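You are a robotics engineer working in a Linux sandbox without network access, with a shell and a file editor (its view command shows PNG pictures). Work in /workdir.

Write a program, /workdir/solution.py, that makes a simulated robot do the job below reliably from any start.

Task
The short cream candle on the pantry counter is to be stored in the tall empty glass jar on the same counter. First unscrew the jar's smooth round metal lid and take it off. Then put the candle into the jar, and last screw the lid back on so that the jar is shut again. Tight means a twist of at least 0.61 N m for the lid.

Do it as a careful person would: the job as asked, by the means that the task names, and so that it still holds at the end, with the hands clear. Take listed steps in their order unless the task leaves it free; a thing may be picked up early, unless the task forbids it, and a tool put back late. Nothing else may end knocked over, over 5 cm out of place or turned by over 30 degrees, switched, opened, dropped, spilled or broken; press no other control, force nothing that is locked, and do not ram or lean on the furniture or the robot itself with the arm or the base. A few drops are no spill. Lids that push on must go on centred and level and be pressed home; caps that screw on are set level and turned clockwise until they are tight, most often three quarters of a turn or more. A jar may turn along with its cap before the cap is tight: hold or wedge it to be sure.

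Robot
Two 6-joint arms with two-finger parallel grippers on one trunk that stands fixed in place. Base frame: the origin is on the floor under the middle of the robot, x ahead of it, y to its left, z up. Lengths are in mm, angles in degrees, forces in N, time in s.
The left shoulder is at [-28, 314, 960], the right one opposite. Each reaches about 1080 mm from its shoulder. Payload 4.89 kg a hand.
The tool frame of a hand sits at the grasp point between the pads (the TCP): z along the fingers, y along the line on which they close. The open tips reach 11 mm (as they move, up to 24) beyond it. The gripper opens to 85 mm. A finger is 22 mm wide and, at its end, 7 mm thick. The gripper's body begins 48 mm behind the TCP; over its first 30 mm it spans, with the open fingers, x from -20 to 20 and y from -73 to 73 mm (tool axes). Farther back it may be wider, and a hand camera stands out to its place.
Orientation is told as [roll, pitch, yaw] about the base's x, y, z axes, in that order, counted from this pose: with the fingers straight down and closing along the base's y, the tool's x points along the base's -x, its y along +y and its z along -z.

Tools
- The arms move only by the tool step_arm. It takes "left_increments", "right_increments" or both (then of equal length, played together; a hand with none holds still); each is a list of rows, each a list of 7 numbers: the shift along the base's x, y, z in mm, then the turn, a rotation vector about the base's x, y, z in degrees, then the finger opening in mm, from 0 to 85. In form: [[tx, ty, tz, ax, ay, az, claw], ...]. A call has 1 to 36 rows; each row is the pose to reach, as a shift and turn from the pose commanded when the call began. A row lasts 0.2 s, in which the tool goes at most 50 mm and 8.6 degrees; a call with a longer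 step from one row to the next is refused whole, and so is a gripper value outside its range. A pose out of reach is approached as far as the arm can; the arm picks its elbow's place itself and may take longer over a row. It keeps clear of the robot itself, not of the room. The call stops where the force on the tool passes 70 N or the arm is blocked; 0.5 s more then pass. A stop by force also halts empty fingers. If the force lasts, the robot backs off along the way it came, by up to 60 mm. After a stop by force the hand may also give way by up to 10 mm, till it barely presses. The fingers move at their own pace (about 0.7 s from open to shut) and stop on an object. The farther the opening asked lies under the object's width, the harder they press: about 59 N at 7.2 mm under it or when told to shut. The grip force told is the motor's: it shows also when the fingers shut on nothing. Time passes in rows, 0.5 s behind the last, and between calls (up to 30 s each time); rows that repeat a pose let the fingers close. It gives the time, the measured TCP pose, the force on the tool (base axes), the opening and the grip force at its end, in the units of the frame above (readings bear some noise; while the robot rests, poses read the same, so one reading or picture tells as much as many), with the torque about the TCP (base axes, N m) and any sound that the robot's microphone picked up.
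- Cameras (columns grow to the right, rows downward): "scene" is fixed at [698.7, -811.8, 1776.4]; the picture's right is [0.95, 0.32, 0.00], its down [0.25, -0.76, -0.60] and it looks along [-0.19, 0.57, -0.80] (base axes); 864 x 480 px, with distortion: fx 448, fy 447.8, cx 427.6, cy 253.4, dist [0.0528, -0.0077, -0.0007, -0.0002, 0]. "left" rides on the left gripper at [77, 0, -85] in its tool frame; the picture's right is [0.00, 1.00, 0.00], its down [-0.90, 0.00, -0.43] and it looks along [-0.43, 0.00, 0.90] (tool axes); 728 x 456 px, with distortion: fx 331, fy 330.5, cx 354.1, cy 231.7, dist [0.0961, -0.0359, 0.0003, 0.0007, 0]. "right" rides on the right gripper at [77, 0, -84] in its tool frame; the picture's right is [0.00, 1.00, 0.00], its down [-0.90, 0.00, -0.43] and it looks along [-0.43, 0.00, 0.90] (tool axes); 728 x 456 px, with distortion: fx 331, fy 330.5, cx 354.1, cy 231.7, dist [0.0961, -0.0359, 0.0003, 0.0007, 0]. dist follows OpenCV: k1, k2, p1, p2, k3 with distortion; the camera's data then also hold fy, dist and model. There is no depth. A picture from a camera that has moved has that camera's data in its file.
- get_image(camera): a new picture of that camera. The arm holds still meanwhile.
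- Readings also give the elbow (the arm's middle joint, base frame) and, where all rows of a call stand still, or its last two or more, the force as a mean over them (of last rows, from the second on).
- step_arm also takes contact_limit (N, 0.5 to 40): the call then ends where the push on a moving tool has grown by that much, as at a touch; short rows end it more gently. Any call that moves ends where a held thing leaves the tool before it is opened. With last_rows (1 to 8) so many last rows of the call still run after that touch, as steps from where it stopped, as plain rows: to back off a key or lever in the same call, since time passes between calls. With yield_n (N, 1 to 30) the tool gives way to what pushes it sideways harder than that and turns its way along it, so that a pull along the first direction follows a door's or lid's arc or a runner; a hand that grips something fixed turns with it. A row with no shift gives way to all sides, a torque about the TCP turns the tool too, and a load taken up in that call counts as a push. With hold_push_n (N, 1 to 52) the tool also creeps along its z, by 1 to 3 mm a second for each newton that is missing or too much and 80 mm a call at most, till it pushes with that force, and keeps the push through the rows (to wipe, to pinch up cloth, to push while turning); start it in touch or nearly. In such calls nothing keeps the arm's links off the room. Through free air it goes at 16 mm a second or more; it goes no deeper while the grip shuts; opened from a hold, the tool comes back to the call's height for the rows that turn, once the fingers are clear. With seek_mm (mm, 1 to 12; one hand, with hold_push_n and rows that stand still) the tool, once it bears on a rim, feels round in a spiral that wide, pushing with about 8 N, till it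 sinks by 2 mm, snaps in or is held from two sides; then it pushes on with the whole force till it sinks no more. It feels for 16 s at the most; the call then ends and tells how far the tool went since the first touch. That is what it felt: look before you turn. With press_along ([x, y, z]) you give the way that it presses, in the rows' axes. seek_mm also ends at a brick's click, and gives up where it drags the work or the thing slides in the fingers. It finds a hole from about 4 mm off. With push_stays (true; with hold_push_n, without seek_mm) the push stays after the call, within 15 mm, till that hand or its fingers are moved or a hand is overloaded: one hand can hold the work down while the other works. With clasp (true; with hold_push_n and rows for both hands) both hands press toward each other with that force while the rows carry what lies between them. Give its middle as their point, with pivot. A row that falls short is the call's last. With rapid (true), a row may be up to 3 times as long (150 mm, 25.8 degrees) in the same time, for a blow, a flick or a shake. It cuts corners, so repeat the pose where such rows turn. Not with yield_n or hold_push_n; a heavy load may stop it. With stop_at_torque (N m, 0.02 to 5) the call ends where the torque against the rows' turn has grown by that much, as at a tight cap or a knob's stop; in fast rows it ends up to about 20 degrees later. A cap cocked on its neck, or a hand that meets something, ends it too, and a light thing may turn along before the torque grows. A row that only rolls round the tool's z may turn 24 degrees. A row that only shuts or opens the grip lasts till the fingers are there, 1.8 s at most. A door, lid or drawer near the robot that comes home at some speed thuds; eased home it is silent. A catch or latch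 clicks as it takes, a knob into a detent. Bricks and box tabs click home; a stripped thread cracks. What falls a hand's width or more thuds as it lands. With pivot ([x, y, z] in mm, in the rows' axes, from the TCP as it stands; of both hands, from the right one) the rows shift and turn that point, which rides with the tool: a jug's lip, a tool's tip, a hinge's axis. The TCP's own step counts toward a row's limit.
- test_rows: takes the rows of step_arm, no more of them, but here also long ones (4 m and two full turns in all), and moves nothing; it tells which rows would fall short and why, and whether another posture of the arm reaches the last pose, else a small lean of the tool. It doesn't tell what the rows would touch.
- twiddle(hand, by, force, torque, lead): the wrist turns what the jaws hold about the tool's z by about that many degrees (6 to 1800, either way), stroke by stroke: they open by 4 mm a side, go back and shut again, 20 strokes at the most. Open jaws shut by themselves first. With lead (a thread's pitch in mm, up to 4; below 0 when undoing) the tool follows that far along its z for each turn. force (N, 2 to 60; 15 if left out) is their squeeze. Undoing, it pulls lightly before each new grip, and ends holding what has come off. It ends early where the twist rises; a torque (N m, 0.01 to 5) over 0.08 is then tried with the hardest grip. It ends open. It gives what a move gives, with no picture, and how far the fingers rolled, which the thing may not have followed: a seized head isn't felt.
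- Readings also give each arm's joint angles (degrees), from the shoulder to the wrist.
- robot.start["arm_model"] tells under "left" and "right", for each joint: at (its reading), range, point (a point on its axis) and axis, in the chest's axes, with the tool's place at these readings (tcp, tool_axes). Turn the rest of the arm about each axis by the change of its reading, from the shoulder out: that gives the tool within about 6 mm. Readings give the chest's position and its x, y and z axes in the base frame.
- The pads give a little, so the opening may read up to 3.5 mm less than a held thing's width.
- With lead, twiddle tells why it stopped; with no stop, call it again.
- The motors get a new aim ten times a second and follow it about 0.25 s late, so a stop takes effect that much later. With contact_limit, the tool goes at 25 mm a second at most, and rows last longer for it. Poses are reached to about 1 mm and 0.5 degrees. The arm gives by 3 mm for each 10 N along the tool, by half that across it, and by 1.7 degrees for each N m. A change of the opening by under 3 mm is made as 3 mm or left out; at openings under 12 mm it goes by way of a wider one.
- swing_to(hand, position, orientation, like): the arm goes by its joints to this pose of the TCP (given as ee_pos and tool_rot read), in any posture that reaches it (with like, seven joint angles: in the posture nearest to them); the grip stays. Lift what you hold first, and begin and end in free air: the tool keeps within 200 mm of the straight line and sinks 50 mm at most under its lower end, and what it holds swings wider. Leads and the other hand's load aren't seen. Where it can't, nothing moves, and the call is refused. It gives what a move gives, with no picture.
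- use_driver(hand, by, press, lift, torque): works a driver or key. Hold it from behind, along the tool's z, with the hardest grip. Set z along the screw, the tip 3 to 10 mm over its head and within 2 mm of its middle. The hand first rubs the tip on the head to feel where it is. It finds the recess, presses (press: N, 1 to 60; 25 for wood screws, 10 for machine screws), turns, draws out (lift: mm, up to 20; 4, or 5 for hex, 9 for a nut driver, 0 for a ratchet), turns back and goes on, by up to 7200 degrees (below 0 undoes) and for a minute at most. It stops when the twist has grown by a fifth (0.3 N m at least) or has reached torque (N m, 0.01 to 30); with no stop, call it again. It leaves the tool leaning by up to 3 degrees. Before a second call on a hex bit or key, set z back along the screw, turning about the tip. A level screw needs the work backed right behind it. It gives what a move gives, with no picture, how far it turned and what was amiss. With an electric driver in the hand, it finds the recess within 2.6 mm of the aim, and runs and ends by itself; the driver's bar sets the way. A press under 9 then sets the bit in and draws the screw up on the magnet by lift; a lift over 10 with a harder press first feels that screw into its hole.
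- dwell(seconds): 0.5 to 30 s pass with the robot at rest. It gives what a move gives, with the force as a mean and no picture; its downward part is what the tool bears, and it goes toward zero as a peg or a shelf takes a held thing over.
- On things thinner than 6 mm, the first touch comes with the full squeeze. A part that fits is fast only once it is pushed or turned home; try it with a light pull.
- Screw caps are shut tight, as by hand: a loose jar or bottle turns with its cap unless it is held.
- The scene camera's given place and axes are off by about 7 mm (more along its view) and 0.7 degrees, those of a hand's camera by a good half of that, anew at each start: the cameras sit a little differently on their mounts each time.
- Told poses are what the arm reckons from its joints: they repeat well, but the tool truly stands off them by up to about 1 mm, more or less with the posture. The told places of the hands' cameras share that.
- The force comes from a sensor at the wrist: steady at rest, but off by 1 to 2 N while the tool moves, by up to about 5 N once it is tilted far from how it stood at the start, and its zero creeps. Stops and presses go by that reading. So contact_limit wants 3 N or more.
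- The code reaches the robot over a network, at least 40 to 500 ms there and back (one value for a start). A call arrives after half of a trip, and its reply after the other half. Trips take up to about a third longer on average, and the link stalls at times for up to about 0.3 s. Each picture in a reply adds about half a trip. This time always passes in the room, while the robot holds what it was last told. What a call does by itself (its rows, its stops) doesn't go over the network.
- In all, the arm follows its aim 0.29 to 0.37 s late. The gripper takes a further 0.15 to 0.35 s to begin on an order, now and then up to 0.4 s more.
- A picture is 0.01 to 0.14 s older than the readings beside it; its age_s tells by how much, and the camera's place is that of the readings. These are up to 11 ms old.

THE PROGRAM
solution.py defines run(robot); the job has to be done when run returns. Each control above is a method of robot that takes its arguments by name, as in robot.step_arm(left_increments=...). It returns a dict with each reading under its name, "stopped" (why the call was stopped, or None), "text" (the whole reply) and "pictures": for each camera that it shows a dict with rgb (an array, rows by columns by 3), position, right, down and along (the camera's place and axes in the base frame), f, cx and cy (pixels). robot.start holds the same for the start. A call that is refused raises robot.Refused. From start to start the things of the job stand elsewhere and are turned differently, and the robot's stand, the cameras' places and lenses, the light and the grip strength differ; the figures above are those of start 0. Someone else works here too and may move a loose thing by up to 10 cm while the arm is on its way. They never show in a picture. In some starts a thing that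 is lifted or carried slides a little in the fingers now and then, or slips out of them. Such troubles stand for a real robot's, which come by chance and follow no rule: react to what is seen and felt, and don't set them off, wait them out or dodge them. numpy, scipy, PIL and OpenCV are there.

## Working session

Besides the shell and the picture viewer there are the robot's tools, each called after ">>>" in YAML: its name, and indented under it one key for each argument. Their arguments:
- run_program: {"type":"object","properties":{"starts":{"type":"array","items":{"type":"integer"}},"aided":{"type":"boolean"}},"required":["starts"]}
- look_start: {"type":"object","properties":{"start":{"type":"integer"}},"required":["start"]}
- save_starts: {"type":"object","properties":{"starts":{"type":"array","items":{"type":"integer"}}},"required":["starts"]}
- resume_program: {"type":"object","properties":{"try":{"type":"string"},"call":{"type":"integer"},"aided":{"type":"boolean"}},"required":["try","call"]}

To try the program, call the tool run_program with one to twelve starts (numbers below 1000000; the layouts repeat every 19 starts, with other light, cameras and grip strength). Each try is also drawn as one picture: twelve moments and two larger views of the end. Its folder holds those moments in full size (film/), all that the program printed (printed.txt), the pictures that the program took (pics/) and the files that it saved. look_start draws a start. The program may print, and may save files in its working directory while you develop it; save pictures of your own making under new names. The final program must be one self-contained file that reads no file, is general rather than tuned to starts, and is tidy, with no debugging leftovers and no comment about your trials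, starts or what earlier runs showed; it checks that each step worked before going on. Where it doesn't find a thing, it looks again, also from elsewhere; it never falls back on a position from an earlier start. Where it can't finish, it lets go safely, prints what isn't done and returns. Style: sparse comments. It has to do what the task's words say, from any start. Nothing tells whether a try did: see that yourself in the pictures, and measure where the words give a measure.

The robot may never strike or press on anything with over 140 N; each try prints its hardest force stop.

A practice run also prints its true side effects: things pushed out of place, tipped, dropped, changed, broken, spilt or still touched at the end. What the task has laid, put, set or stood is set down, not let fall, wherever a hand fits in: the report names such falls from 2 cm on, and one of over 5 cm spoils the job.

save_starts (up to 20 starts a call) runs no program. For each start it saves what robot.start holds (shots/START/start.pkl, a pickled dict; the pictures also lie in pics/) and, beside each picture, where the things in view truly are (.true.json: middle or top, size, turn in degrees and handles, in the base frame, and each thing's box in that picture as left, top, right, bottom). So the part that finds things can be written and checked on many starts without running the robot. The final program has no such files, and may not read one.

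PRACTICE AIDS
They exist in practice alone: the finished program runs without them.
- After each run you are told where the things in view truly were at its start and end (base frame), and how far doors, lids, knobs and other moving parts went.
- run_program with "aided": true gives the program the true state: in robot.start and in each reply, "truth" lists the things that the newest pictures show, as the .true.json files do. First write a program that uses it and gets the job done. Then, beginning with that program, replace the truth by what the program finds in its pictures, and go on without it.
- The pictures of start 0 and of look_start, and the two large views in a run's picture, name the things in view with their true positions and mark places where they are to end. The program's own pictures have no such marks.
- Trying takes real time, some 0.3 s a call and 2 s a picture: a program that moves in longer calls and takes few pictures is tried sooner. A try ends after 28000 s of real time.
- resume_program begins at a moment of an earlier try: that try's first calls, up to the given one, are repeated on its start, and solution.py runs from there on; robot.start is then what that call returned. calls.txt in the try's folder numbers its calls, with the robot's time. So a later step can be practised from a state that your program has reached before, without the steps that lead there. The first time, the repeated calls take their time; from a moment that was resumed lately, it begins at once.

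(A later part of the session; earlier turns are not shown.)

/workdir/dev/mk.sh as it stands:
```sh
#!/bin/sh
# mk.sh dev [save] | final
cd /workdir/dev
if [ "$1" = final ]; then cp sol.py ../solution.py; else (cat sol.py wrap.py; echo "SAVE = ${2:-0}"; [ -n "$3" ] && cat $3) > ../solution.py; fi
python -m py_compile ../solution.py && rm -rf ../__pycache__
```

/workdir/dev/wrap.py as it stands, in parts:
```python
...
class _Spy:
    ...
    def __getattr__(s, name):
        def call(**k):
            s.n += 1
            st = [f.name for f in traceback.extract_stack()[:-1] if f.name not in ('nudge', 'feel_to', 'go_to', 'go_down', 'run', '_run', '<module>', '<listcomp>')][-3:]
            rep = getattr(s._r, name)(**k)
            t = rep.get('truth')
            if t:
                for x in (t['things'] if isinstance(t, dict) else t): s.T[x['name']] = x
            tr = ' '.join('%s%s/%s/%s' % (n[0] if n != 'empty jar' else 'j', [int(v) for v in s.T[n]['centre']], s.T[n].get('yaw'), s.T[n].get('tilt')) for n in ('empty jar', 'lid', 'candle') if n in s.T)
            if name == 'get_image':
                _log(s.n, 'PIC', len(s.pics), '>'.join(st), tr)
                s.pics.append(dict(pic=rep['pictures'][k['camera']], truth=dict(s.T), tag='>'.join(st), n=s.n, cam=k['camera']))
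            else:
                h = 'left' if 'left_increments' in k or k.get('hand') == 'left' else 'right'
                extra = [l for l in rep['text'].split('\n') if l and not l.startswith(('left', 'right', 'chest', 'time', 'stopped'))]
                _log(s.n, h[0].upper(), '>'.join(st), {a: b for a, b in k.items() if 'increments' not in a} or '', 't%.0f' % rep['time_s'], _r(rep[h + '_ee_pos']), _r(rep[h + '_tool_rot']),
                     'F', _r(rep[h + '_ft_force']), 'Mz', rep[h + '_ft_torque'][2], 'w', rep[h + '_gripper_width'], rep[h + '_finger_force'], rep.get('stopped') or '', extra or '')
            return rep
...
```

```bash
cd /workdir; cut -c1-230 runs/013_start39/log.txt | sed 's/\.0\b//g; s/, /,/g' | awk 'NR>14'
```

```text
12 R find_jar>measure_jar>travel  t24 [703.3,-172.5,1140.3] [0,0,0] F [-0.1,-0.3,-0.1] Mz 0.01 w 85.2 0  
13 R find_jar>measure_jar>travel  t25 [702.4,-172.3,1122.2] [-0.1,0,0] F [-0.3,-0.2,-0.1] Mz 0.02 w 85.2 0.1  
14 PIC 3 find_jar>measure_jar>look j[700,-172,962]/168/0 l[700,-172,1045]/168/0 c[843,-287,901]/154/0
     = spot_lid ([701.4,-171.2,1051.9],'lean 1 n 90 score 82')
15 R find_jar>measure_jar>travel  t29 [701.7,-170.6,1080.3] [0.3,0,85] F [0.5,-0.1,0.6] Mz 0.01 w 85.2 0.1  
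16 PIC 4 find_jar>measure_jar>look j[700,-172,962]/168/0 l[700,-172,1045]/168/0 c[843,-287,901]/154/0
     = spot_lid ([699.5,-170.3,1051.9],'lean 0.3 n 90 score 85')
17 R find_jar>measure_jar>travel  t33 [699.1,-170.3,1079.6] [0.2,0,0.2] F [0.5,-0.4,0.1] Mz 0 w 85.2 0  
18 PIC 5 find_jar>measure_jar>look j[700,-172,962]/168/0 l[700,-172,1045]/168/0 c[843,-287,901]/154/0
     = spot_lid ([701.4,-171,1051.8],'lean 0.9 n 90 score 77')
     = fit_mount ([-0.8,-1.2,-0.9,-0,-0.1,-0.1],np.float64(0.17))
19 PIC 6 hold_jar>lid_on_jar>look j[700,-172,962]/168/0 l[700,-172,1045]/168/0 c[843,-287,901]/154/0
     = spot_lid ([699.9,-171.6,1052],'lean 0.6 n 90 score 77')
20 R _run_module_as_main>_run_code>hold_jar  t35 [700.1,-171.7,1079.7] [-0.3,0,0.2] F [-0.1,0,0] Mz 0 w 85.2 0.1  
21 L _run_code>hold_jar>try_holding_jar  t38 [519,-45.5,975.1] [179.1,89.8,-35.8] F [1.1,-1.2,2] Mz -0.05 w 85.2 0.1  
22 L _run_code>hold_jar>try_holding_jar  t40 [594,-96.6,974.9] [39.8,89.6,-175.5] F [0.8,-1.8,1.5] Mz 0.07 w 85.2 0.1  
23 PIC 7 jar_stays>lid_on_jar>look j[700,-172,962]/168/0 l[700,-172,1045]/168/0 c[843,-287,901]/154/0
     = spot_lid ([700,-171.7,1051.7],'lean 0.8 n 89 score 77')
24 L _run_code>hold_jar>try_holding_jar  t43 [646,-134.5,975] [-88.1,89.6,57] F [0.7,-0.9,1.9] Mz -0.03 w 85.2 0  
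25 PIC 8 jar_stays>lid_on_jar>look j[700,-172,962]/168/0 l[700,-172,1045]/168/0 c[843,-287,901]/154/0
     = spot_lid ([700,-171.6,1051.8],'lean 0.7 n 89 score 76')
26 L _run_code>hold_jar>try_holding_jar {'contact_limit': 6} t48 [699.7,-171.4,975.3] [-86.4,89.6,58.7] F [0.8,-1.6,1.8] Mz 0.06 w 85.2 0.1  
27 PIC 9 jar_stays>lid_on_jar>look j[700,-172,962]/168/0 l[700,-172,1045]/168/0 c[843,-287,901]/154/0
     = spot_lid ([700,-171.7,1051.8],'lean 0.5 n 88 score 76')
28 L hold_jar>try_holding_jar>set_claw  t50 [699.3,-171.5,975.4] [-90.6,89.5,54.5] F [0.1,-1.8,1.7] Mz 0.07 w 80.8 54.2  
29 PIC 10 try_holding_jar>lid_on_jar>look j[700,-172,962]/169/0 l[700,-172,1046]/169/0 c[843,-287,901]/154/0
     = spot_lid ([700.6,-171.6,1051.7],'lean 0.7 n 90 score 79')
     = spot_candle [(0.61,[844,-290])]
     = spot_candle [(0.65,[843,-291])]
     = spot_candle [(0.66,[842,-290])]
     = spot_candle []
     = spot_candle []
     = spot_candle []
30 R open_jar>unscrew>grip_lid_on_jar  t55 [700.4,-171.8,1079.6] [-0.1,0,-85.2] F [-0.1,0.1,0.1] Mz -0.01 w 85.2 0.2  
31 R open_jar>unscrew>grip_lid_on_jar {'contact_limit': 8} t57 [700.4,-171.6,1056.8] [-0.1,0,-85.2] F [0,0.2,0.8] Mz 0.04 w 85.2 0  
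32 R unscrew>grip_lid_on_jar>set_claw  t60 [700.3,-171.6,1057] [-0.1,-0.1,-85.2] F [0.6,-0.1,0.3] Mz -0.01 w 66.4 53.6  
33 R _run_code>open_jar>unscrew  t64 [700.6,-171.8,1057.5] [-0.2,-0.1,-35.3] F [0.3,0.7,0.1] Mz -0.05 w 66.4 53.8  
34 R _run_code>open_jar>unscrew  t69 [700.8,-171.4,1058.9] [0,-0.2,84.9] F [-0.5,1.2,-0.2] Mz -0.06 w 66.4 53.7  
35 R open_jar>unscrew>set_claw  t71 [700.9,-171.4,1058.9] [0.5,-0.2,84.9] F [0.2,-0.4,-0.3] Mz 0 w 85.2 0  
36 R open_jar>unscrew>grip_lid_on_jar  t76 [700.9,-172.2,1058.6] [-0.1,0.2,-85] F [0.5,-0.6,-0.4] Mz 0 w 85.2 0.1  
37 R open_jar>unscrew>grip_lid_on_jar {'contact_limit': 8} t78 [700.1,-171.4,1058.4] [-0.1,0.2,-84.9] F [0.5,-0.7,-0.4] Mz 0.02 w 85.2 0  
38 R unscrew>grip_lid_on_jar>set_claw  t80 [700.2,-171.4,1058.6] [0,0.2,-84.9] F [0.4,-0.6,-0.1] Mz 0.01 w 67.2 53.9  
39 R _run_code>open_jar>unscrew  t85 [700.1,-171.5,1059.2] [0.1,0.2,-34.7] F [0.6,0.3,-0.5] Mz -0.05 w 67.2 54.2  
40 R _run_code>open_jar>unscrew  t89 [700.4,-171.6,1060.2] [-0.1,-0.1,84.8] F [0.2,0,-0.3] Mz 0.01 w 67.2 54.2  
41 R open_jar>unscrew>set_claw  t90 [700.4,-171.6,1060.2] [-0.1,-0.1,85] F [0,0.3,-0.3] Mz 0.01 w 67.2 23.3  
42 R open_jar>unscrew>feel_height {'contact_limit': 6} t94 [700.2,-171.7,1074.1] [-0.1,-0.1,85] F [-0.2,-0.2,0.1] Mz 0.01 w 67.2 24.5  
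     = parking_place (array([ 750.36199192,-371.58524233]),np.float64(45))
43 R open_jar>park_lid>travel  t96 [700.2,-171.7,1085.4] [-0.1,-0.1,85] F [0.1,-0.1,-0.8] Mz -0.01 w 67.2 23.9  
44 R open_jar>park_lid>travel  t97 [700,-171.5,1139.5] [-0.1,0.4,85] F [0.5,-0.5,-0.5] Mz 0 w 67.2 24  
45 R open_jar>park_lid>travel  t100 [744.6,-372.2,1139.8] [0.1,-0.1,45] F [0.1,-0.3,0.1] Mz 0.02 w 67.2 23.9  
46 R open_jar>park_lid>travel  t101 [745.2,-371.8,1085.4] [0.1,-0.1,45.1] F [0.1,0.1,-0.5] Mz 0.02 w 67.2 24  
47 R open_jar>park_lid>travel  t102 [750,-371.2,1085.5] [0.1,-0.1,45.1] F [0.1,-0.1,-0.2] Mz 0.01 w 67.2 23.9  
48 PIC 11 open_jar>park_lid>look j[701,-172,962]/169/0 l[750,-371,1074]/109/0 c[843,-287,901]/154/0
     = spot_candle [(0.22,[681,-283])]
49 R park_lid>set_down>travel  t104 [751.1,-371.4,1084.2] [-0.2,0.3,44.6] F [0.3,-0.6,0.3] Mz 0.01 w 67.2 24.3  
50 R open_jar>park_lid>set_down  t107 [751.1,-371.2,964] [-0.2,-0.3,44.6] F [-0.1,0.2,-0.1] Mz 0.01 w 67.2 23.9  
51 R park_lid>set_down>feel_height {'contact_limit': 4} t111 [750.8,-371.8,905] [-0.2,-0.3,44.6] F [0.1,-0.4,0] Mz 0.01 w 67.2 23.7  
52 R park_lid>set_down>feel_height {'contact_limit': 4} t114 [751.1,-371.7,893.4] [-0.2,-0.3,44.6] F [0.4,-0.2,0.8] Mz 0.01 w 67.2 23.8 stopped in row 12 (right hand): the force on the tool changed by as much as was asked; t
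53 R park_lid>set_down>set_claw  t116 [751,-371.7,893.4] [-0.2,-0.3,44.6] F [0,0.2,0.1] Mz 0.01 w 85.2 0.1  
54 R open_jar>park_lid>set_down  t118 [751,-371.6,933.3] [0.2,0,44.6] F [0.2,0,-1] Mz 0 w 85.2 0.1  
55 R take>search>travel  t120 [751,-371.4,1084.9] [0.2,0,44.6] F [0,0.2,0.4] Mz 0 w 85.2 0  
56 R take>search>travel  t121 [745,-371.9,1084.9] [-0.5,0.1,44.6] F [0.6,0.1,0.3] Mz -0.02 w 85.2 0  
57 R take>search>travel  t123 [745,-371.7,1140.6] [0.2,0,44.6] F [0.3,-0.2,0] Mz -0.01 w 85.2 0  
58 R take>search>travel  t125 [745.1,-290,1139.7] [0,0.2,0] F [0.6,0.1,0] Mz 0.02 w 85.2 0.1  
59 R take>search>travel  t127 [744.3,-290,1084.8] [-0.1,-0.2,0] F [0.7,-0.4,0.1] Mz 0.02 w 85.2 0  
60 R take>search>travel  t129 [842.1,-290.2,1084.6] [-0.1,-0.2,0] F [0.3,-0.7,-0.5] Mz 0.02 w 85.2 0.1  
61 PIC 12 take>search>look j[701,-172,962]/169/0 l[751,-372,882]/108/0 c[843,-287,901]/154/0
     = spot_candle [(0.67,[843,-288])]
62 R take>line_up>travel  t131 [842.8,-288,1085.2] [0,0.2,30] F [0.4,-0.3,0.8] Mz 0.01 w 85.2 0  
63 PIC 13 take>line_up>look j[701,-172,962]/169/0 l[751,-372,882]/108/0 c[843,-287,901]/154/0
     = spot_candle [(0.75,[841,-289])]
64 R store_candle>take>line_up  t133 [841.7,-288.8,1085.3] [0,0.2,30] F [0.1,-0.4,0.1] Mz 0.02 w 85.2 0.2  
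65 R store_candle>take>line_up  t134 [840.5,-288.5,1085] [0.3,0,25.3] F [0.7,0.6,-0.1] Mz 0 w 85.2 0  
66 R take>line_up>feel_height {'contact_limit': 8} t140 [841.6,-288.6,955.8] [0.3,0,25.3] F [0.6,0,0.2] Mz 0.01 w 85.2 0.1  
67 PIC 14 take>line_up>look j[701,-172,962]/169/0 l[751,-372,882]/108/0 c[843,-287,901]/154/0
     = spot_candle [(0.64,[842,-288])]
68 R _run_code>store_candle>take  t142 [841.3,-288.5,955.7] [0,-0.4,25.3] F [0.4,-0.3,0.4] Mz 0.03 w 85.2 0.1  
69 R store_candle>take>feel_height {'contact_limit': 5} t145 [841.4,-288.5,930.7] [0,-0.4,25.3] F [0.4,0.1,0.5] Mz 0.02 w 85.2 0  
70 R store_candle>take>set_claw  t147 [841.4,-288.4,930.9] [0,-0.4,25.3] F [0.2,0.2,0.4] Mz 0.01 w 38 20.9  
71 R _run_code>store_candle>travel  t150 [840.5,-288.2,1084.9] [-0.2,0.2,25.3] F [-0.1,0.5,-1.4] Mz 0 w 38 20.8  
72 R _run_code>store_candle>travel  t152 [745.6,-288.7,1084.4] [-0.2,0.2,25.3] F [0.4,-0.1,-0.8] Mz 0.01 w 38 20.6  
73 R _run_code>store_candle>travel  t153 [745.9,-288.4,1140.2] [0.3,-0.1,25.3] F [0.3,-0.5,-0.5] Mz 0.01 w 38 21  
74 R _run_code>store_candle>travel  t155 [700.7,-171.5,1140.2] [0.3,-0.1,25.3] F [0.6,-0.3,-0.7] Mz 0.02 w 38 21  
75 R _run_code>store_candle>travel  t157 [700.8,-171.5,1140] [-0.2,0.2,25.3] F [0.7,-0.3,-0.6] Mz 0.03 w 38 20.8  
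76 R _run_code>store_candle>feel_height {'contact_limit': 4} t162 [700.8,-171.6,1074] [-0.2,0.2,25.3] F [0.2,-0.1,-0.3] Mz 0.03 w 38 20.8  
77 R _run_code>store_candle>set_claw  t164 [700.8,-171.6,1074] [-0.2,0.2,25.3] F [0.1,-0.3,0.5] Mz 0.03 w 51.6 0.1  ['heard: thud']
78 R _run_module_as_main>_run_code>store_candle  t166 [700.5,-172,1109.5] [-0.2,0.2,25.3] F [0.4,-0.2,0.4] Mz 0 w 51.6 0.1  
79 R _run_code>store_candle>set_claw  t168 [700.5,-171.9,1110.1] [0,-0.2,25.3] F [-0.2,0.1,0.1] Mz 0 w 85.2 0.1  
80 R store_candle>candle_in_jar>travel  t170 [700.4,-171.9,1139.5] [0,-0.2,25.3] F [0.8,-0.1,-0.1] Mz -0.02 w 85.2 0.1  
81 R store_candle>candle_in_jar>travel  t174 [700,-248.4,1140.2] [0,0.3,-85.2] F [0.4,0.2,-0.2] Mz -0.01 w 85.2 0.1  
82 R store_candle>candle_in_jar>travel  t175 [700.9,-248.4,1109.7] [-0.1,-0.3,-85.1] F [0.1,-0.2,0.3] Mz 0 w 85.2 0.1  
83 PIC 15 store_candle>candle_in_jar>look j[701,-172,962]/169/0 l[751,-372,882]/108/0 c[697,-162,905]/151/0
     = spot_candle [(0.39,[697,-163])]
84 R take>search>travel  t177 [701.1,-248.4,1140.5] [0,0.3,-85.1] F [0.3,0.1,-0.5] Mz -0.01 w 85.2 0.1  
85 R take>search>travel  t180 [744.8,-372.1,1139.6] [0.1,-0.1,0.2] F [0,0.4,-0.4] Mz 0.01 w 85.2 0.1  
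86 R take>search>travel  t182 [745.1,-372.3,1084.9] [0.1,-0.1,0.2] F [0.2,0.1,0.5] Mz 0.02 w 85.2 0.1  
87 R take>search>travel  t183 [750.4,-370.8,1085.1] [0.1,-0.1,0.2] F [0,0,-0.2] Mz 0.01 w 85.2 0  
88 PIC 16 take>search>look j[701,-172,962]/169/0 l[751,-372,882]/108/0 c[697,-162,905]/151/0
     = spot_lid ([752,-372,887.3],'lean 1.5 n 89 score 81')
89 R take>line_up>travel  t185 [751.8,-371.8,1085.2] [-0.2,0.3,-15.5] F [0.3,0,-0.2] Mz 0 w 85.2 0.1  
90 PIC 17 take>line_up>look j[701,-172,962]/169/0 l[751,-372,882]/108/0 c[697,-162,905]/151/0
     = spot_lid ([752,-372.2,887.2],'lean 2.3 n 84 score 76')
91 R shut_jar>take>line_up  t187 [751.2,-373.1,1085.2] [-0.2,-0.2,-15.4] F [0.5,0.4,-0.4] Mz 0.01 w 85.2 0  
92 R shut_jar>take>line_up  t188 [752.6,-372.1,1085.3] [0.3,-0.1,-14.9] F [-0.1,0.1,0.1] Mz 0.01 w 85.2 0  
93 R take>line_up>feel_height {'contact_limit': 8} t196 [752.8,-371.6,917.1] [0.3,-0.1,-14.9] F [0.6,0,0.4] Mz 0.03 w 85.2 0  
94 PIC 18 take>line_up>look j[701,-172,962]/169/0 l[751,-372,882]/108/0 c[697,-162,905]/151/0
     = spot_lid ([751.2,-371.3,888.6],'lean 0.9 n 90 score 79')
95 R _run_code>shut_jar>take  t198 [751.2,-371.4,917.2] [-0.2,0.3,-14.9] F [0.2,0.1,-0.2] Mz 0.03 w 85.2 0  
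96 R shut_jar>take>feel_height {'contact_limit': 5} t200 [751.5,-371.2,894] [-0.2,0.3,-14.9] F [0.1,-0.1,0] Mz 0.02 w 85.2 0  
97 R shut_jar>take>set_claw  t203 [751.4,-371.1,894] [-0.3,0.3,-14.9] F [0.2,-0.1,0.1] Mz 0.02 w 66.8 16.4  
98 R shut_jar>seat_lid>travel  t205 [751.7,-371.2,1085.2] [0.3,0,-14.9] F [0.4,0.1,-0.3] Mz 0.01 w 66.8 16.2  
99 R shut_jar>seat_lid>travel  t207 [744.5,-371.5,1084.8] [-0.2,-0.1,-14.9] F [0.5,-0.3,0] Mz 0.02 w 66.8 16.5  
100 R shut_jar>seat_lid>travel  t208 [744.5,-371.4,1139.7] [-0.2,-0.1,-14.9] F [0.2,-0.5,-0.2] Mz -0.01 w 66.8 15.8  
101 R shut_jar>seat_lid>travel  t212 [700.5,-171.1,1140.3] [0,-0.1,84.9] F [0.1,-0.4,-0.6] Mz 0.03 w 66.8 16.5  
102 R shut_jar>seat_lid>travel  t214 [700.7,-172.5,1102.3] [0.2,0.2,85.1] F [0.3,0.5,0.5] Mz 0.01 w 66.8 15.8  
103 PIC 19 shut_jar>seat_lid>look j[701,-172,962]/169/0 l[701,-173,1090]/-152/1 c[697,-162,905]/151/0
     = spot_lid ([700.4,-172.7,1096.7],'lean 0.6 n 86 score 80')
104 R _run_code>shut_jar>seat_lid  t216 [700.7,-171,1073.1] [0.2,0.2,85.1] F [0.9,0.5,0.6] Mz 0.02 w 66.8 15.9  
105 R shut_jar>seat_lid>feel_height {'contact_limit': 4} t220 [700.7,-171,1060.6] [0.1,0.2,85.1] F [0.3,-0.3,0.6] Mz 0 w 66.8 16.1 stopped in row 17 (right hand): the force on the tool changed by as much as was asked; th
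106 R shut_jar>seat_lid>set_claw  t222 [700.6,-171,1060.6] [0.1,0.2,85.1] F [0.3,0,0] Mz 0.01 w 85.2 0.1  
107 R _run_code>shut_jar>travel  t224 [700.6,-171,1084.4] [0.1,0.2,85.1] F [0.2,-0.2,-0.3] Mz 0 w 85.2 0.1  
108 R _run_code>shut_jar>travel  t225 [700.6,-171,1084.3] [0.1,-0.3,85.1] F [0.8,-0.4,-0.8] Mz 0 w 85.2 0  
109 PIC 20 shut_jar>lid_on_jar>look j[701,-172,962]/169/0 l[701,-172,1049]/-152/0 c[697,-162,905]/151/0
     = spot_lid ([700.5,-171.9,1056.1],'lean 1.2 n 87 score 82')
110 R shut_jar>screw_down>grip_lid_on_jar  t227 [701.3,-172.4,1084.5] [0.1,0.2,85.1] F [0.4,0,0] Mz 0.01 w 85.2 0.1  
111 R shut_jar>screw_down>grip_lid_on_jar {'contact_limit': 8} t229 [700.7,-171.2,1060.8] [0.1,0.2,85.1] F [0.4,0.2,0.4] Mz 0.01 w 85.2 0  
112 R screw_down>grip_lid_on_jar>set_claw  t231 [700.6,-171.2,1061.1] [0.1,0.2,85.1] F [0.6,0.1,0.6] Mz 0.01 w 66.8 53.6  
113 R _run_code>shut_jar>screw_down {'hold_push_n': 5,'stop_at_torque': 0.2} t240 [700.4,-171.7,1058.8] [0.4,0.3,-85] F [0.5,-1.5,3.2] Mz 0.08 w 66.8 54.4  
114 R shut_jar>screw_down>set_claw  t242 [700.3,-171.8,1058.8] [0.5,0.3,-85] F [0.5,-0.1,0.2] Mz 0.02 w 85.2 0  
115 R shut_jar>screw_down>grip_lid_on_jar  t248 [700.3,-171.5,1056.6] [-0.4,-0.2,84.7] F [0.8,-0.1,-0.4] Mz 0 w 85.2 0  
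116 R shut_jar>screw_down>grip_lid_on_jar {'contact_limit': 8} t249 [700.3,-171.4,1058.6] [-0.4,-0.2,84.6] F [0.5,0.2,-0.7] Mz 0.01 w 85.2 0.1  
117 R screw_down>grip_lid_on_jar>set_claw  t252 [700.2,-171.5,1059] [-0.4,-0.3,84.6] F [-1,-0.4,0.6] Mz 0.01 w 66.8 53.8  
118 R _run_code>shut_jar>screw_down {'hold_push_n': 5,'stop_at_torque': 0.2} t256 [700.9,-171.3,1057.9] [0.1,-0.3,5.9] F [-0.7,-1,0.3] Mz -0.39 w 66.8 54 stopped in row 18 (right hand): the torque grew by the amount ask
119 R _run_code>shut_jar>screw_down  t257 [700.6,-171.3,1057.9] [0.2,-0.2,5.2] F [-0.6,0,-0.1] Mz 0.37 w 66.8 52.9  
120 R _run_code>shut_jar>screw_down  t259 [700.7,-171.1,1057.9] [0.1,-0.1,2.1] F [-0.4,-0.2,0.2] Mz 0.5 w 66.8 53.5  
121 R _run_code>shut_jar>screw_down  t260 [700.6,-171.1,1057.8] [0.2,-0.1,-0.5] F [-0.6,-0.6,0.1] Mz 0.61 w 66.8 53.5  
122 R _run_code>shut_jar>screw_down  t262 [700.5,-171.1,1057.8] [0.2,-0.2,-3.4] F [0,-1.4,-0.1] Mz 0.74 w 66.8 53.4  
123 R _run_code>shut_jar>screw_down  t263 [700.5,-171,1057.8] [0.1,-0.2,-6.4] F [-0.3,-1.6,0.1] Mz 0.88 w 66.8 53.1  
124 R _run_code>shut_jar>screw_down  t265 [700.7,-171.1,1057.8] [0,-0.1,-9] F [-1.3,-0.9,0.2] Mz 0.99 w 66.8 53.5  
125 R shut_jar>screw_down>set_claw  t267 [700.7,-171.1,1057.8] [0,-0.1,-10.5] F [0,-0.5,-0.4] Mz 0.01 w 85.2 0.1  
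126 R _run_module_as_main>_run_code>shut_jar  t269 [700.5,-171.1,1080.2] [0,-0.1,-10.5] F [0.2,-0.4,-0.6] Mz 0 w 85.2 0  
127 R _run_module_as_main>_run_code>shut_jar  t270 [700.5,-171.1,1080.1] [0,-0.1,-0.2] F [0.1,-0.3,-0.6] Mz 0.02 w 85.2 0  
128 PIC 21 shut_jar>lid_on_jar>look j[701,-171,962]/168/0 l[701,-171,1046]/-54/0 c[698,-161,905]/151/0
     = spot_lid ([700.9,-171.1,1052.2],'lean 0.8 n 88 score 77')
129 R _run_code>let_go>set_claw  t273 [700.5,-171.1,1080] [0,-0.1,-0.2] F [0.1,-0.1,-0.9] Mz 0.01 w 85.2 0  
130 L let_go>release_jar>set_claw  t275 [700,-171,975.3] [-82,89.6,62.7] F [0.9,-1,2] Mz -0.02 w 85.2 0.1  
131 L _run_code>let_go>release_jar  t278 [643,-131.1,975.5] [-85.5,89.6,59.3] F [1.5,-1.8,1.8] Mz 0.03 w 85.2 0.2  
132 L _run_code>let_go>release_jar  t280 [520.5,-45.7,975.2] [-79.2,89.6,65.5] F [1,-1.3,2.4] Mz 0.01 w 85.2 0.1  
133 R _run_code>let_go>travel  t281 [700.8,-170.9,1140.1] [0,-0.1,-0.2] F [0.2,-0.2,-0.6] Mz -0.01 w 85.2 0  
134 R _run_code>let_go>travel  t285 [539.9,-420.2,1200.2] [-0.2,0.2,-0.2] F [0.1,-0.2,-0.5] Mz 0.02 w 85.2 0  
135 R _run_code>let_go>travel  t286 [540,-420.1,1200.2] [0.3,0.2,0.3] F [0.2,-0.1,-0.3] Mz 0.02 w 85.2 0.1  
```

View /workdir/runs/013_start39/film.png

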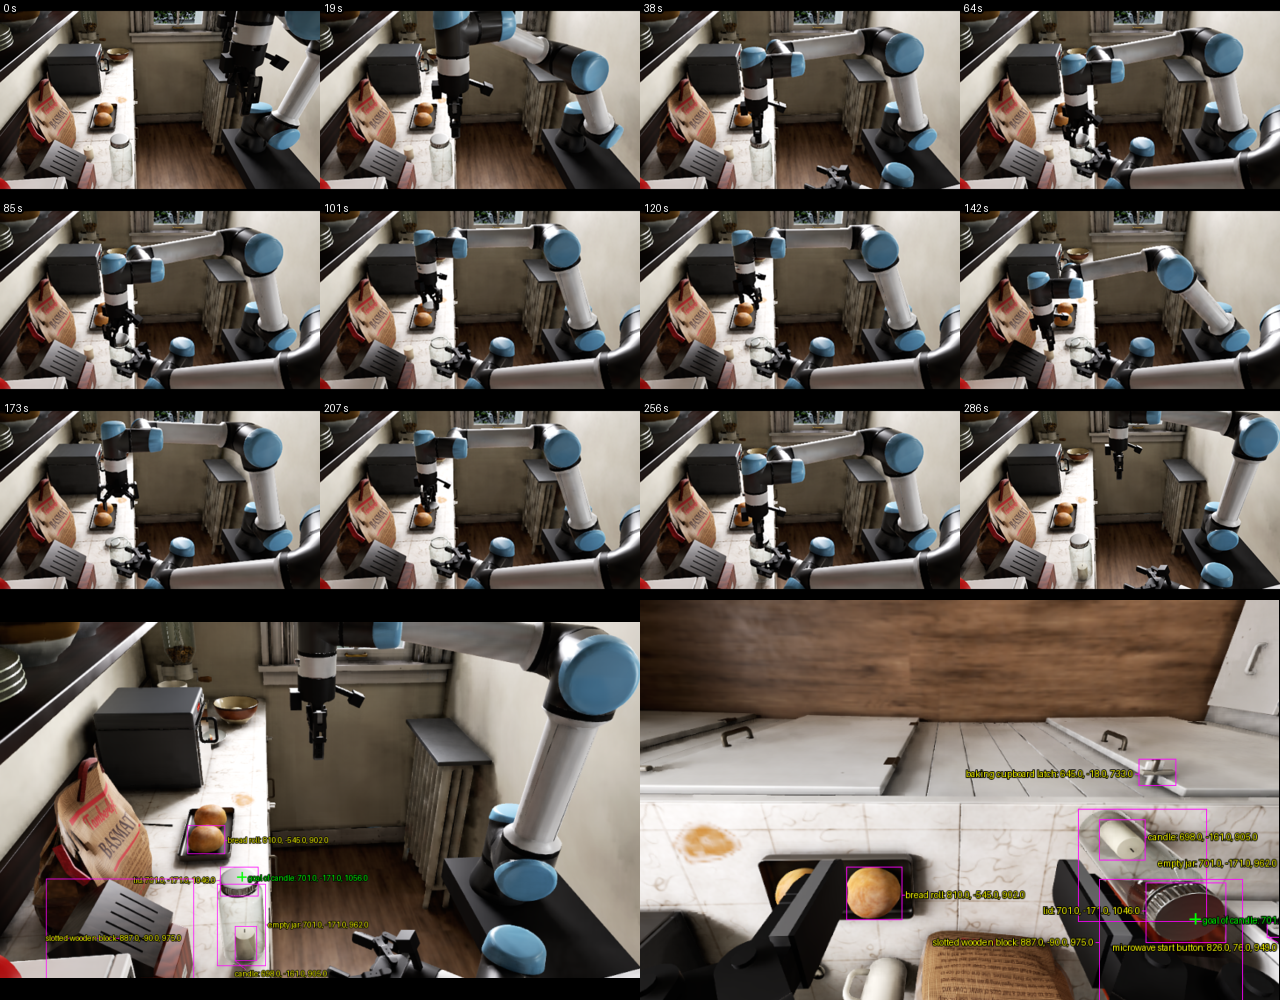

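```bash
cd /workdir/dev; sed -i "s/'_run', '<module>', '<listcomp>'/'_run', '<module>', '<listcomp>', '_run_code', '_run_module_as_main', 'travel', 'look', 'set_claw', 'feel_height', 'lid_on_jar'/; s/\[-3:\]/[-2:]/" wrap.py; ./mk.sh dev 1
cat > lg.sh <<'E'
#!/bin/sh
# lg.sh run [from] [to]
sed 's/\.0\b//g; s/, /,/g; s/stopped in row/STOP/; s/the force on the tool changed by as much as was asked.*/touch/; s/contact_limit/cl/' /workdir/runs/$1/log.txt | awk -v a=${2:-0} -v b=${3:-9999} '$1+0>0{n=$1+0} n>=a&&n<=b' | cut -c1-${4:-220}
E
chmod +x lg.sh
```

```text
(no output)
```

>>> run_program:
  starts: [38,40,41,42,43,44,45,46,47]
  aided: true

```text
start 38: the program ran to its end; ended at 306 s after 140 calls; force stops 0; side effects: none; picture: runs/014_start38/film.png
truly, at the start (base frame, mm): empty jar middle [659.0, -181.0, 962.0], turned 99.0 degrees; candle middle [632.0, -586.0, 901.0], turned 121.0 degrees; lid middle [659.0, -181.0, 1045.0], turned 99.0 degrees; microwave timer dial middle [769.0, 94.0, 1012.0], turned to 0.0 degrees (shut 0.0, open 180.0)
truly, at the end (base frame, mm): empty jar middle [659.0, -181.0, 962.0], turned 99.0 degrees; candle middle [655.0, -177.0, 905.0], turned 126.0 degrees; lid middle [659.0, -181.0, 1046.0], turned -178.0 degrees; baking cupboard latch middle [595.0, -18.0, 733.0], turned to -0.0 degrees (shut 0.0, open 90.0); microwave start button middle [776.0, 76.0, 949.0], slid to -0.0 (shut 0.0, open 3.0); microwave timer dial middle [769.0, 94.0, 1012.0], turned to 0.0 degrees (shut 0.0, open 180.0); microwave stop button middle [776.0, 113.0, 949.0], slid to -0.0 (shut 0.0, open 3.0); slotted wooden block middle [837.0, -90.0, 975.0], turned -94.0 degrees; bread roll middle [760.0,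 -545.0, 902.0]; roll pan middle [760.0, -600.0, 885.0], turned -90.0 degrees; bread roll middle [760.0, -655.0, 902.0]
truly, parts that move: microwave timer dial turns from 0 (shut) to 180 (open) degrees: 0 at the start, 0 to 0 on the way, 0 at the end; microwave door turns from 0 (shut) to 95 (open) degrees: 0 at the start, 0 to 0 on the way, 0 at the end; microwave stop button slides from 0 (shut) to 3 (open) mm: -0 at the start, -0 to -0 on the way, -0 at the end; microwave start button slides from 0 (shut) to 3 (open) mm: -0 at the start, -0 to -0 on the way, -0 at the end; baking cupboard latch turns from 0 (shut) to 90 (open) degrees: -0 at the start, -0 to -0 on the way, -0 at the end; dehydrator door turns from 0 (shut) to 110 (open) degrees: 0 at the start, 0 to 0 on the way, 0 at the end
The lid was turned by 264 degrees to a twist of 0.94 N m.
The candle is in the jar and the lid is tight.

start 40: the program ran to its end; ended at 309 s after 133 calls; force stops 0; side effects: none; picture: runs/014_start40/film.png
truly, at the start (base frame, mm): empty jar middle [653.0, -256.0, 962.0], turned -88.0 degrees; candle middle [651.0, -404.0, 901.0], turned -113.0 degrees; lid middle [653.0, -256.0, 1045.0], turned -88.0 degrees
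truly, at the end (base frame, mm): empty jar middle [653.0, -256.0, 962.0], turned -88.0 degrees; candle middle [652.0, -251.0, 905.0], turned -123.0 degrees; lid middle [653.0, -256.0, 1046.0], turned -80.0 degrees; baking cupboard latch middle [595.0, -18.0, 733.0], turned to -0.0 degrees (shut 0.0, open 90.0); microwave start button middle [777.0, 76.0, 949.0], slid to -0.0 (shut 0.0, open 3.0); microwave timer dial middle [769.0, 94.0, 1012.0], turned to 0.0 degrees (shut 0.0, open 180.0); slotted wooden block middle [837.0, -90.0, 975.0], turned -94.0 degrees; microwave stop button middle [777.0, 113.0, 949.0], slid to -0.0 (shut 0.0, open 3.0); bread roll middle [760.0, -545.0, 902.0]; roll pan middle [760.0, -600.0, 885.0], turned -90.0 degrees; bread roll middle [760.0, -655.0, 902.0]
truly, parts that move: microwave door turns from 0 (shut) to 95 (open) degrees: 0 at the start, 0 to 0 on the way, 0 at the end; microwave timer dial turns from 0 (shut) to 180 (open) degrees: 0 at the start, 0 to 0 on the way, 0 at the end; microwave stop button slides from 0 (shut) to 3 (open) mm: -0 at the start, -0 to -0 on the way, -0 at the end; microwave start button slides from 0 (shut) to 3 (open) mm: -0 at the start, -0 to -0 on the way, -0 at the end; baking cupboard latch turns from 0 (shut) to 90 (open) degrees: -0 at the start, -0 to -0 on the way, -0 at the end
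The lid was turned by 264 degrees to a twist of 0.96 N m.
The candle is in the jar and the lid is tight.

start 41: the program ran to its end; ended at 269 s after 134 calls; force stops 0; side effects: none; picture: runs/014_start41/film.png
truly, at the start (base frame, mm): empty jar middle [695.0, -237.0, 962.0], turned -21.0 degrees; candle middle [629.0, -412.0, 901.0], turned -107.0 degrees; lid middle [695.0, -237.0, 1045.0], turned -21.0 degrees; microwave timer dial middle [769.0, 94.0, 1012.0], turned to 0.0 degrees (shut 0.0, open 180.0)
truly, at the end (base frame, mm): empty jar middle [695.0, -237.0, 962.0], turned -20.0 degrees; candle middle [698.0, -226.0, 905.0], turned -102.0 degrees; lid middle [695.0, -237.0, 1046.0], turned 57.0 degrees; baking cupboard latch middle [595.0, -18.0, 733.0], turned to -0.0 degrees (shut 0.0, open 90.0); microwave start button middle [777.0, 76.0, 949.0], slid to -0.0 (shut 0.0, open 3.0); microwave timer dial middle [769.0, 94.0, 1012.0], turned to 0.0 degrees (shut 0.0, open 180.0); slotted wooden block middle [837.0, -90.0, 975.0], turned -94.0 degrees; microwave stop button middle [777.0, 113.0, 949.0], slid to -0.0 (shut 0.0, open 3.0); bread roll middle [760.0, -545.0, 902.0]; roll pan middle [760.0, -600.0, 885.0], turned -90.0 degrees; bread roll middle [760.0, -655.0, 902.0]
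truly, parts that move: microwave timer dial turns from 0 (shut) to 180 (open) degrees: 0 at the start, 0 to 0 on the way, 0 at the end; microwave door turns from 0 (shut) to 95 (open) degrees: 0 at the start, 0 to 0 on the way, 0 at the end; microwave stop button slides from 0 (shut) to 3 (open) mm: -0 at the start, -0 to -0 on the way, -0 at the end; microwave start button slides from 0 (shut) to 3 (open) mm: -0 at the start, -0 to -0 on the way, -0 at the end; baking cupboard latch turns from 0 (shut) to 90 (open) degrees: -0 at the start, -0 to -0 on the way, -0 at the end
The lid was turned by 266 degrees to a twist of 1.02 N m.
The candle is in the jar and the lid is tight.

start 42: the program ran to its end; ended at 286 s after 128 calls; force stops 0; side effects: none; picture: runs/014_start42/film.png
truly, at the start (base frame, mm): empty jar middle [657.0, 7.0, 962.0], turned -114.0 degrees; candle middle [679.0, -225.0, 901.0], turned 92.0 degrees; lid middle [657.0, 7.0, 1045.0], turned -114.0 degrees
truly, at the end (base frame, mm): empty jar middle [657.0, 8.0, 962.0], turned -111.0 degrees; candle middle [657.0, 7.0, 905.0], turned 94.0 degrees; lid middle [657.0, 8.0, 1046.0], turned -33.0 degrees; microwave timer dial middle [769.0, 94.0, 1012.0], turned to 0.0 degrees (shut 0.0, open 180.0); microwave stop button middle [777.0, 113.0, 949.0], slid to -0.0 (shut 0.0, open 3.0); microwave start button middle [777.0, 76.0, 949.0], slid to -0.0 (shut 0.0, open 3.0); baking cupboard latch middle [595.0, -18.0, 733.0], turned to -0.0 degrees (shut 0.0, open 90.0); microwave door middle [788.0, 305.0, 987.0], turned to 0.0 degrees (shut 0.0, open 95.0); bread roll middle [760.0, -545.0, 902.0]; roll pan middle [760.0, -600.0, 885.0], turned -90.0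 degrees; slotted wooden block middle [837.0, -90.0, 975.0], turned -94.0 degrees; bread roll middle [760.0, -655.0, 902.0]
truly, parts that move: microwave door turns from 0 (shut) to 95 (open) degrees: 0 at the start, 0 to 0 on the way, 0 at the end; microwave timer dial turns from 0 (shut) to 180 (open) degrees: 0 at the start, 0 to 0 on the way, 0 at the end; microwave stop button slides from 0 (shut) to 3 (open) mm: -0 at the start, -0 to -0 on the way, -0 at the end; microwave start button slides from 0 (shut) to 3 (open) mm: -0 at the start, -0 to -0 on the way, -0 at the end; baking cupboard latch turns from 0 (shut) to 90 (open) degrees: -0 at the start, -0 to -0 on the way, -0 at the end
The lid was turned by 264 degrees to a twist of 0.94 N m.
The candle is in the jar and the lid is tight.

start 43: the program ran to its end; ended at 214 s after 114 calls; force stops 0; side effects: spare jar/cap on the floor; picture: runs/014_start43/film.png
truly, at the start (base frame, mm): empty jar middle [673.0, -76.0, 962.0], turned 98.0 degrees; candle middle [654.0, -388.0, 901.0], turned 98.0 degrees; lid middle [673.0, -76.0, 1045.0], turned 98.0 degrees
truly, at the end (base frame, mm): empty jar middle [670.0, -74.0, 962.0], turned 100.0 degrees; candle middle [673.0, -73.0, 905.0], turned 102.0 degrees; baking cupboard latch middle [595.0, -18.0, 733.0], turned to -0.0 degrees (shut 0.0, open 90.0); microwave timer dial middle [769.0, 94.0, 1012.0], turned to 0.0 degrees (shut 0.0, open 180.0); microwave start button middle [776.0, 76.0, 949.0], slid to -0.0 (shut 0.0, open 3.0); microwave stop button middle [776.0, 113.0, 949.0], slid to -0.0 (shut 0.0, open 3.0); slotted wooden block middle [837.0, -90.0, 975.0], turned -94.0 degrees; bread roll middle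 [760.0, -545.0, 902.0]; microwave door middle [788.0, 305.0, 987.0], turned to 0.0 degrees (shut 0.0, open 95.0); roll pan middle [760.0, -600.0, 885.0], turned -90.0 degrees; bread roll middle [760.0, -655.0, 902.0]
truly, parts that move: microwave door turns from 0 (shut) to 95 (open) degrees: 0 at the start, 0 to 0 on the way, 0 at the end; microwave timer dial turns from 0 (shut) to 180 (open) degrees: 0 at the start, 0 to 0 on the way, 0 at the end; microwave stop button slides from 0 (shut) to 3 (open) mm: -0 at the start, -0 to -0 on the way, -0 at the end; microwave start button slides from 0 (shut) to 3 (open) mm: -0 at the start, -0 to -0 on the way, -0 at the end; baking cupboard latch turns from 0 (shut) to 90 (open) degrees: -0 at the start, -0 to -0 on the way, -0 at the end
Stopped, as the fingers didn't close on the lid. Not done: screwing the lid on.

start 44: the program ran to its end; ended at 257 s after 129 calls; force stops 0; side effects: none; picture: runs/014_start44/film.png
truly, at the start (base frame, mm): empty jar middle [671.0, 93.0, 962.0], turned 79.0 degrees; candle middle [733.0, -417.0, 901.0], turned -26.0 degrees; lid middle [671.0, 93.0, 1045.0], turned 79.0 degrees
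truly, at the end (base frame, mm): empty jar middle [672.0, 94.0, 962.0], turned 79.0 degrees; candle middle [674.0, 96.0, 905.0], turned -21.0 degrees; lid middle [672.0, 94.0, 1046.0], turned 158.0 degrees; microwave timer dial middle [769.0, 94.0, 1012.0], turned to 0.0 degrees (shut 0.0, open 180.0); microwave door middle [788.0, 305.0, 987.0], turned to 0.0 degrees (shut 0.0, open 95.0); baking cupboard latch middle [595.0, -18.0, 733.0], turned to -0.0 degrees (shut 0.0, open 90.0); bread roll middle [760.0, -545.0, 902.0]; roll pan middle [760.0, -600.0, 885.0], turned -90.0 degrees; toaster browning dial middle [747.0, 564.0, 913.0], turned to 100.0 degrees (shut 0.0, open 250.0); bread roll middle [760.0, -655.0, 902.0]
truly, parts that move: microwave door turns from 0 (shut) to 95 (open) degrees: 0 at the start, 0 to 0 on the way, 0 at the end; microwave timer dial turns from 0 (shut) to 180 (open) degrees: 0 at the start, 0 to 0 on the way, 0 at the end; microwave stop button slides from 0 (shut) to 3 (open) mm: -0 at the start, -0 to -0 on the way, -0 at the end; microwave start button slides from 0 (shut) to 3 (open) mm: -0 at the start, -0 to -0 on the way, -0 at the end; baking cupboard latch turns from 0 (shut) to 90 (open) degrees: -0 at the start, -0 to -0 on the way, -0 at the end; toaster browning dial turns from 0 (shut) to 250 (open) degrees: 100 at the start, 100 to 100 on the way, 100 at the end
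The lid was turned by 263 degrees to a twist of 0.98 N m.
The candle is in the jar and the lid is tight.

start 45: the program ran to its end; ended at 350 s after 168 calls; force stops 0; side effects: none; picture: runs/014_start45/film.png
truly, at the start (base frame, mm): empty jar middle [695.0, -251.0, 962.0], turned -154.0 degrees; candle middle [810.0, -265.0, 901.0], turned -175.0 degrees; lid middle [695.0, -251.0, 1045.0], turned -154.0 degrees
truly, at the end (base frame, mm): empty jar middle [695.0, -250.0, 962.0], turned -154.0 degrees; candle middle [697.0, -249.0, 905.0], turned -168.0 degrees; lid middle [695.0, -250.0, 1046.0], turned -48.0 degrees; baking cupboard latch middle [595.0, -18.0, 733.0], turned to -0.0 degrees (shut 0.0, open 90.0); microwave start button middle [777.0, 76.0, 949.0], slid to -0.0 (shut 0.0, open 3.0); slotted wooden block middle [837.0, -90.0, 975.0], turned -94.0 degrees; microwave timer dial middle [769.0, 94.0, 1012.0], turned to 0.0 degrees (shut 0.0, open 180.0); microwave stop button middle [777.0, 113.0, 949.0], slid to -0.0 (shut 0.0, open 3.0); bread roll middle [760.0, -545.0, 902.0]; roll pan middle [760.0, -600.0, 885.0], turned -90.0 degrees; bread roll middle [760.0, -655.0, 902.0]
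truly, parts that move: microwave door turns from 0 (shut) to 95 (open) degrees: 0 at the start, 0 to 0 on the way, 0 at the end; microwave timer dial turns from 0 (shut) to 180 (open) degrees: 0 at the start, 0 to 0 on the way, 0 at the end; microwave stop button slides from 0 (shut) to 3 (open) mm: -0 at the start, -0 to -0 on the way, -0 at the end; microwave start button slides from 0 (shut) to 3 (open) mm: -0 at the start, -0 to -0 on the way, -0 at the end; baking cupboard latch turns from 0 (shut) to 90 (open) degrees: -0 at the start, -0 to -0 on the way, -0 at the end
The lid was turned by 264 degrees to a twist of 0.94 N m.
The candle is in the jar and the lid is tight.

start 46: the program ran to its end; ended at 263 s after 133 calls; force stops 0; side effects: none; picture: runs/014_start46/film.png
truly, at the start (base frame, mm): empty jar middle [713.0, -228.0, 962.0], turned 50.0 degrees; candle middle [690.0, -553.0, 901.0], turned -106.0 degrees; lid middle [713.0, -228.0, 1045.0], turned 50.0 degrees
truly, at the end (base frame, mm): empty jar middle [714.0, -228.0, 962.0], turned 50.0 degrees; candle middle [715.0, -228.0, 905.0], turned -114.0 degrees; lid middle [714.0, -228.0, 1046.0], turned 135.0 degrees; baking cupboard latch middle [645.0, -18.0, 733.0], turned to -0.0 degrees (shut 0.0, open 90.0); microwave start button middle [827.0, 76.0, 949.0], slid to -0.0 (shut 0.0, open 3.0); microwave timer dial middle [819.0, 94.0, 1012.0], turned to 0.0 degrees (shut 0.0, open 180.0); slotted wooden block middle [887.0, -90.0, 975.0], turned -94.0 degrees; microwave stop button middle [827.0, 113.0, 949.0], slid to -0.0 (shut 0.0, open 3.0); bread roll middle [810.0, -545.0, 902.0]
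truly, parts that move: microwave timer dial turns from 0 (shut) to 180 (open) degrees: 0 at the start, 0 to 0 on the way, 0 at the end; microwave stop button slides from 0 (shut) to 3 (open) mm: -0 at the start, -0 to -0 on the way, -0 at the end; microwave door turns from 0 (shut) to 95 (open) degrees: 0 at the start, 0 to 0 on the way, 0 at the end; microwave start button slides from 0 (shut) to 3 (open) mm: -0 at the start, -0 to -0 on the way, -0 at the end; baking cupboard latch turns from 0 (shut) to 90 (open) degrees: -0 at the start, -0 to -0 on the way, -0 at the end
The lid was turned by 264 degrees to a twist of 0.90 N m.
The candle is in the jar and the lid is tight.

start 47: the program ran to its end; ended at 256 s after 129 calls; force stops 0; side effects: none; picture: runs/014_start47/film.png
truly, at the start (base frame, mm): empty jar middle [658.0, -55.0, 962.0], turned -50.0 degrees; candle middle [656.0, -483.0, 901.0], turned 61.0 degrees; lid middle [658.0, -55.0, 1045.0], turned -50.0 degrees; microwave timer dial middle [769.0, 94.0, 1012.0], turned to 0.0 degrees (shut 0.0, open 180.0)
truly, at the end (base frame, mm): empty jar middle [659.0, -54.0, 962.0], turned -50.0 degrees; candle middle [662.0, -55.0, 905.0], turned 58.0 degrees; lid middle [659.0, -54.0, 1046.0], turned 30.0 degrees; baking cupboard latch middle [595.0, -18.0, 733.0], turned to -0.0 degrees (shut 0.0, open 90.0); microwave timer dial middle [769.0, 94.0, 1012.0], turned to 0.0 degrees (shut 0.0, open 180.0); microwave start button middle [777.0, 76.0, 949.0], slid to -0.0 (shut 0.0, open 3.0); microwave stop button middle [777.0, 113.0, 949.0], slid to -0.0 (shut 0.0, open 3.0); microwave door middle [788.0, 305.0, 987.0], turned to 0.0 degrees (shut 0.0,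 open 95.0); bread roll middle [760.0, -545.0, 902.0]; slotted wooden block middle [837.0, -90.0, 975.0], turned -94.0 degrees; roll pan middle [760.0, -600.0, 885.0], turned -90.0 degrees; bread roll middle [760.0, -655.0, 902.0]
truly, parts that move: microwave timer dial turns from 0 (shut) to 180 (open) degrees: 0 at the start, 0 to 0 on the way, 0 at the end; microwave door turns from 0 (shut) to 95 (open) degrees: 0 at the start, 0 to 0 on the way, 0 at the end; microwave stop button slides from 0 (shut) to 3 (open) mm: -0 at the start, -0 to -0 on the way, -0 at the end; microwave start button slides from 0 (shut) to 3 (open) mm: -0 at the start, -0 to -0 on the way, -0 at the end; baking cupboard latch turns from 0 (shut) to 90 (open) degrees: -0 at the start, -0 to -0 on the way, -0 at the end
The lid was turned by 264 degrees to a twist of 0.99 N m.
The candle is in the jar and the lid is tight.
```

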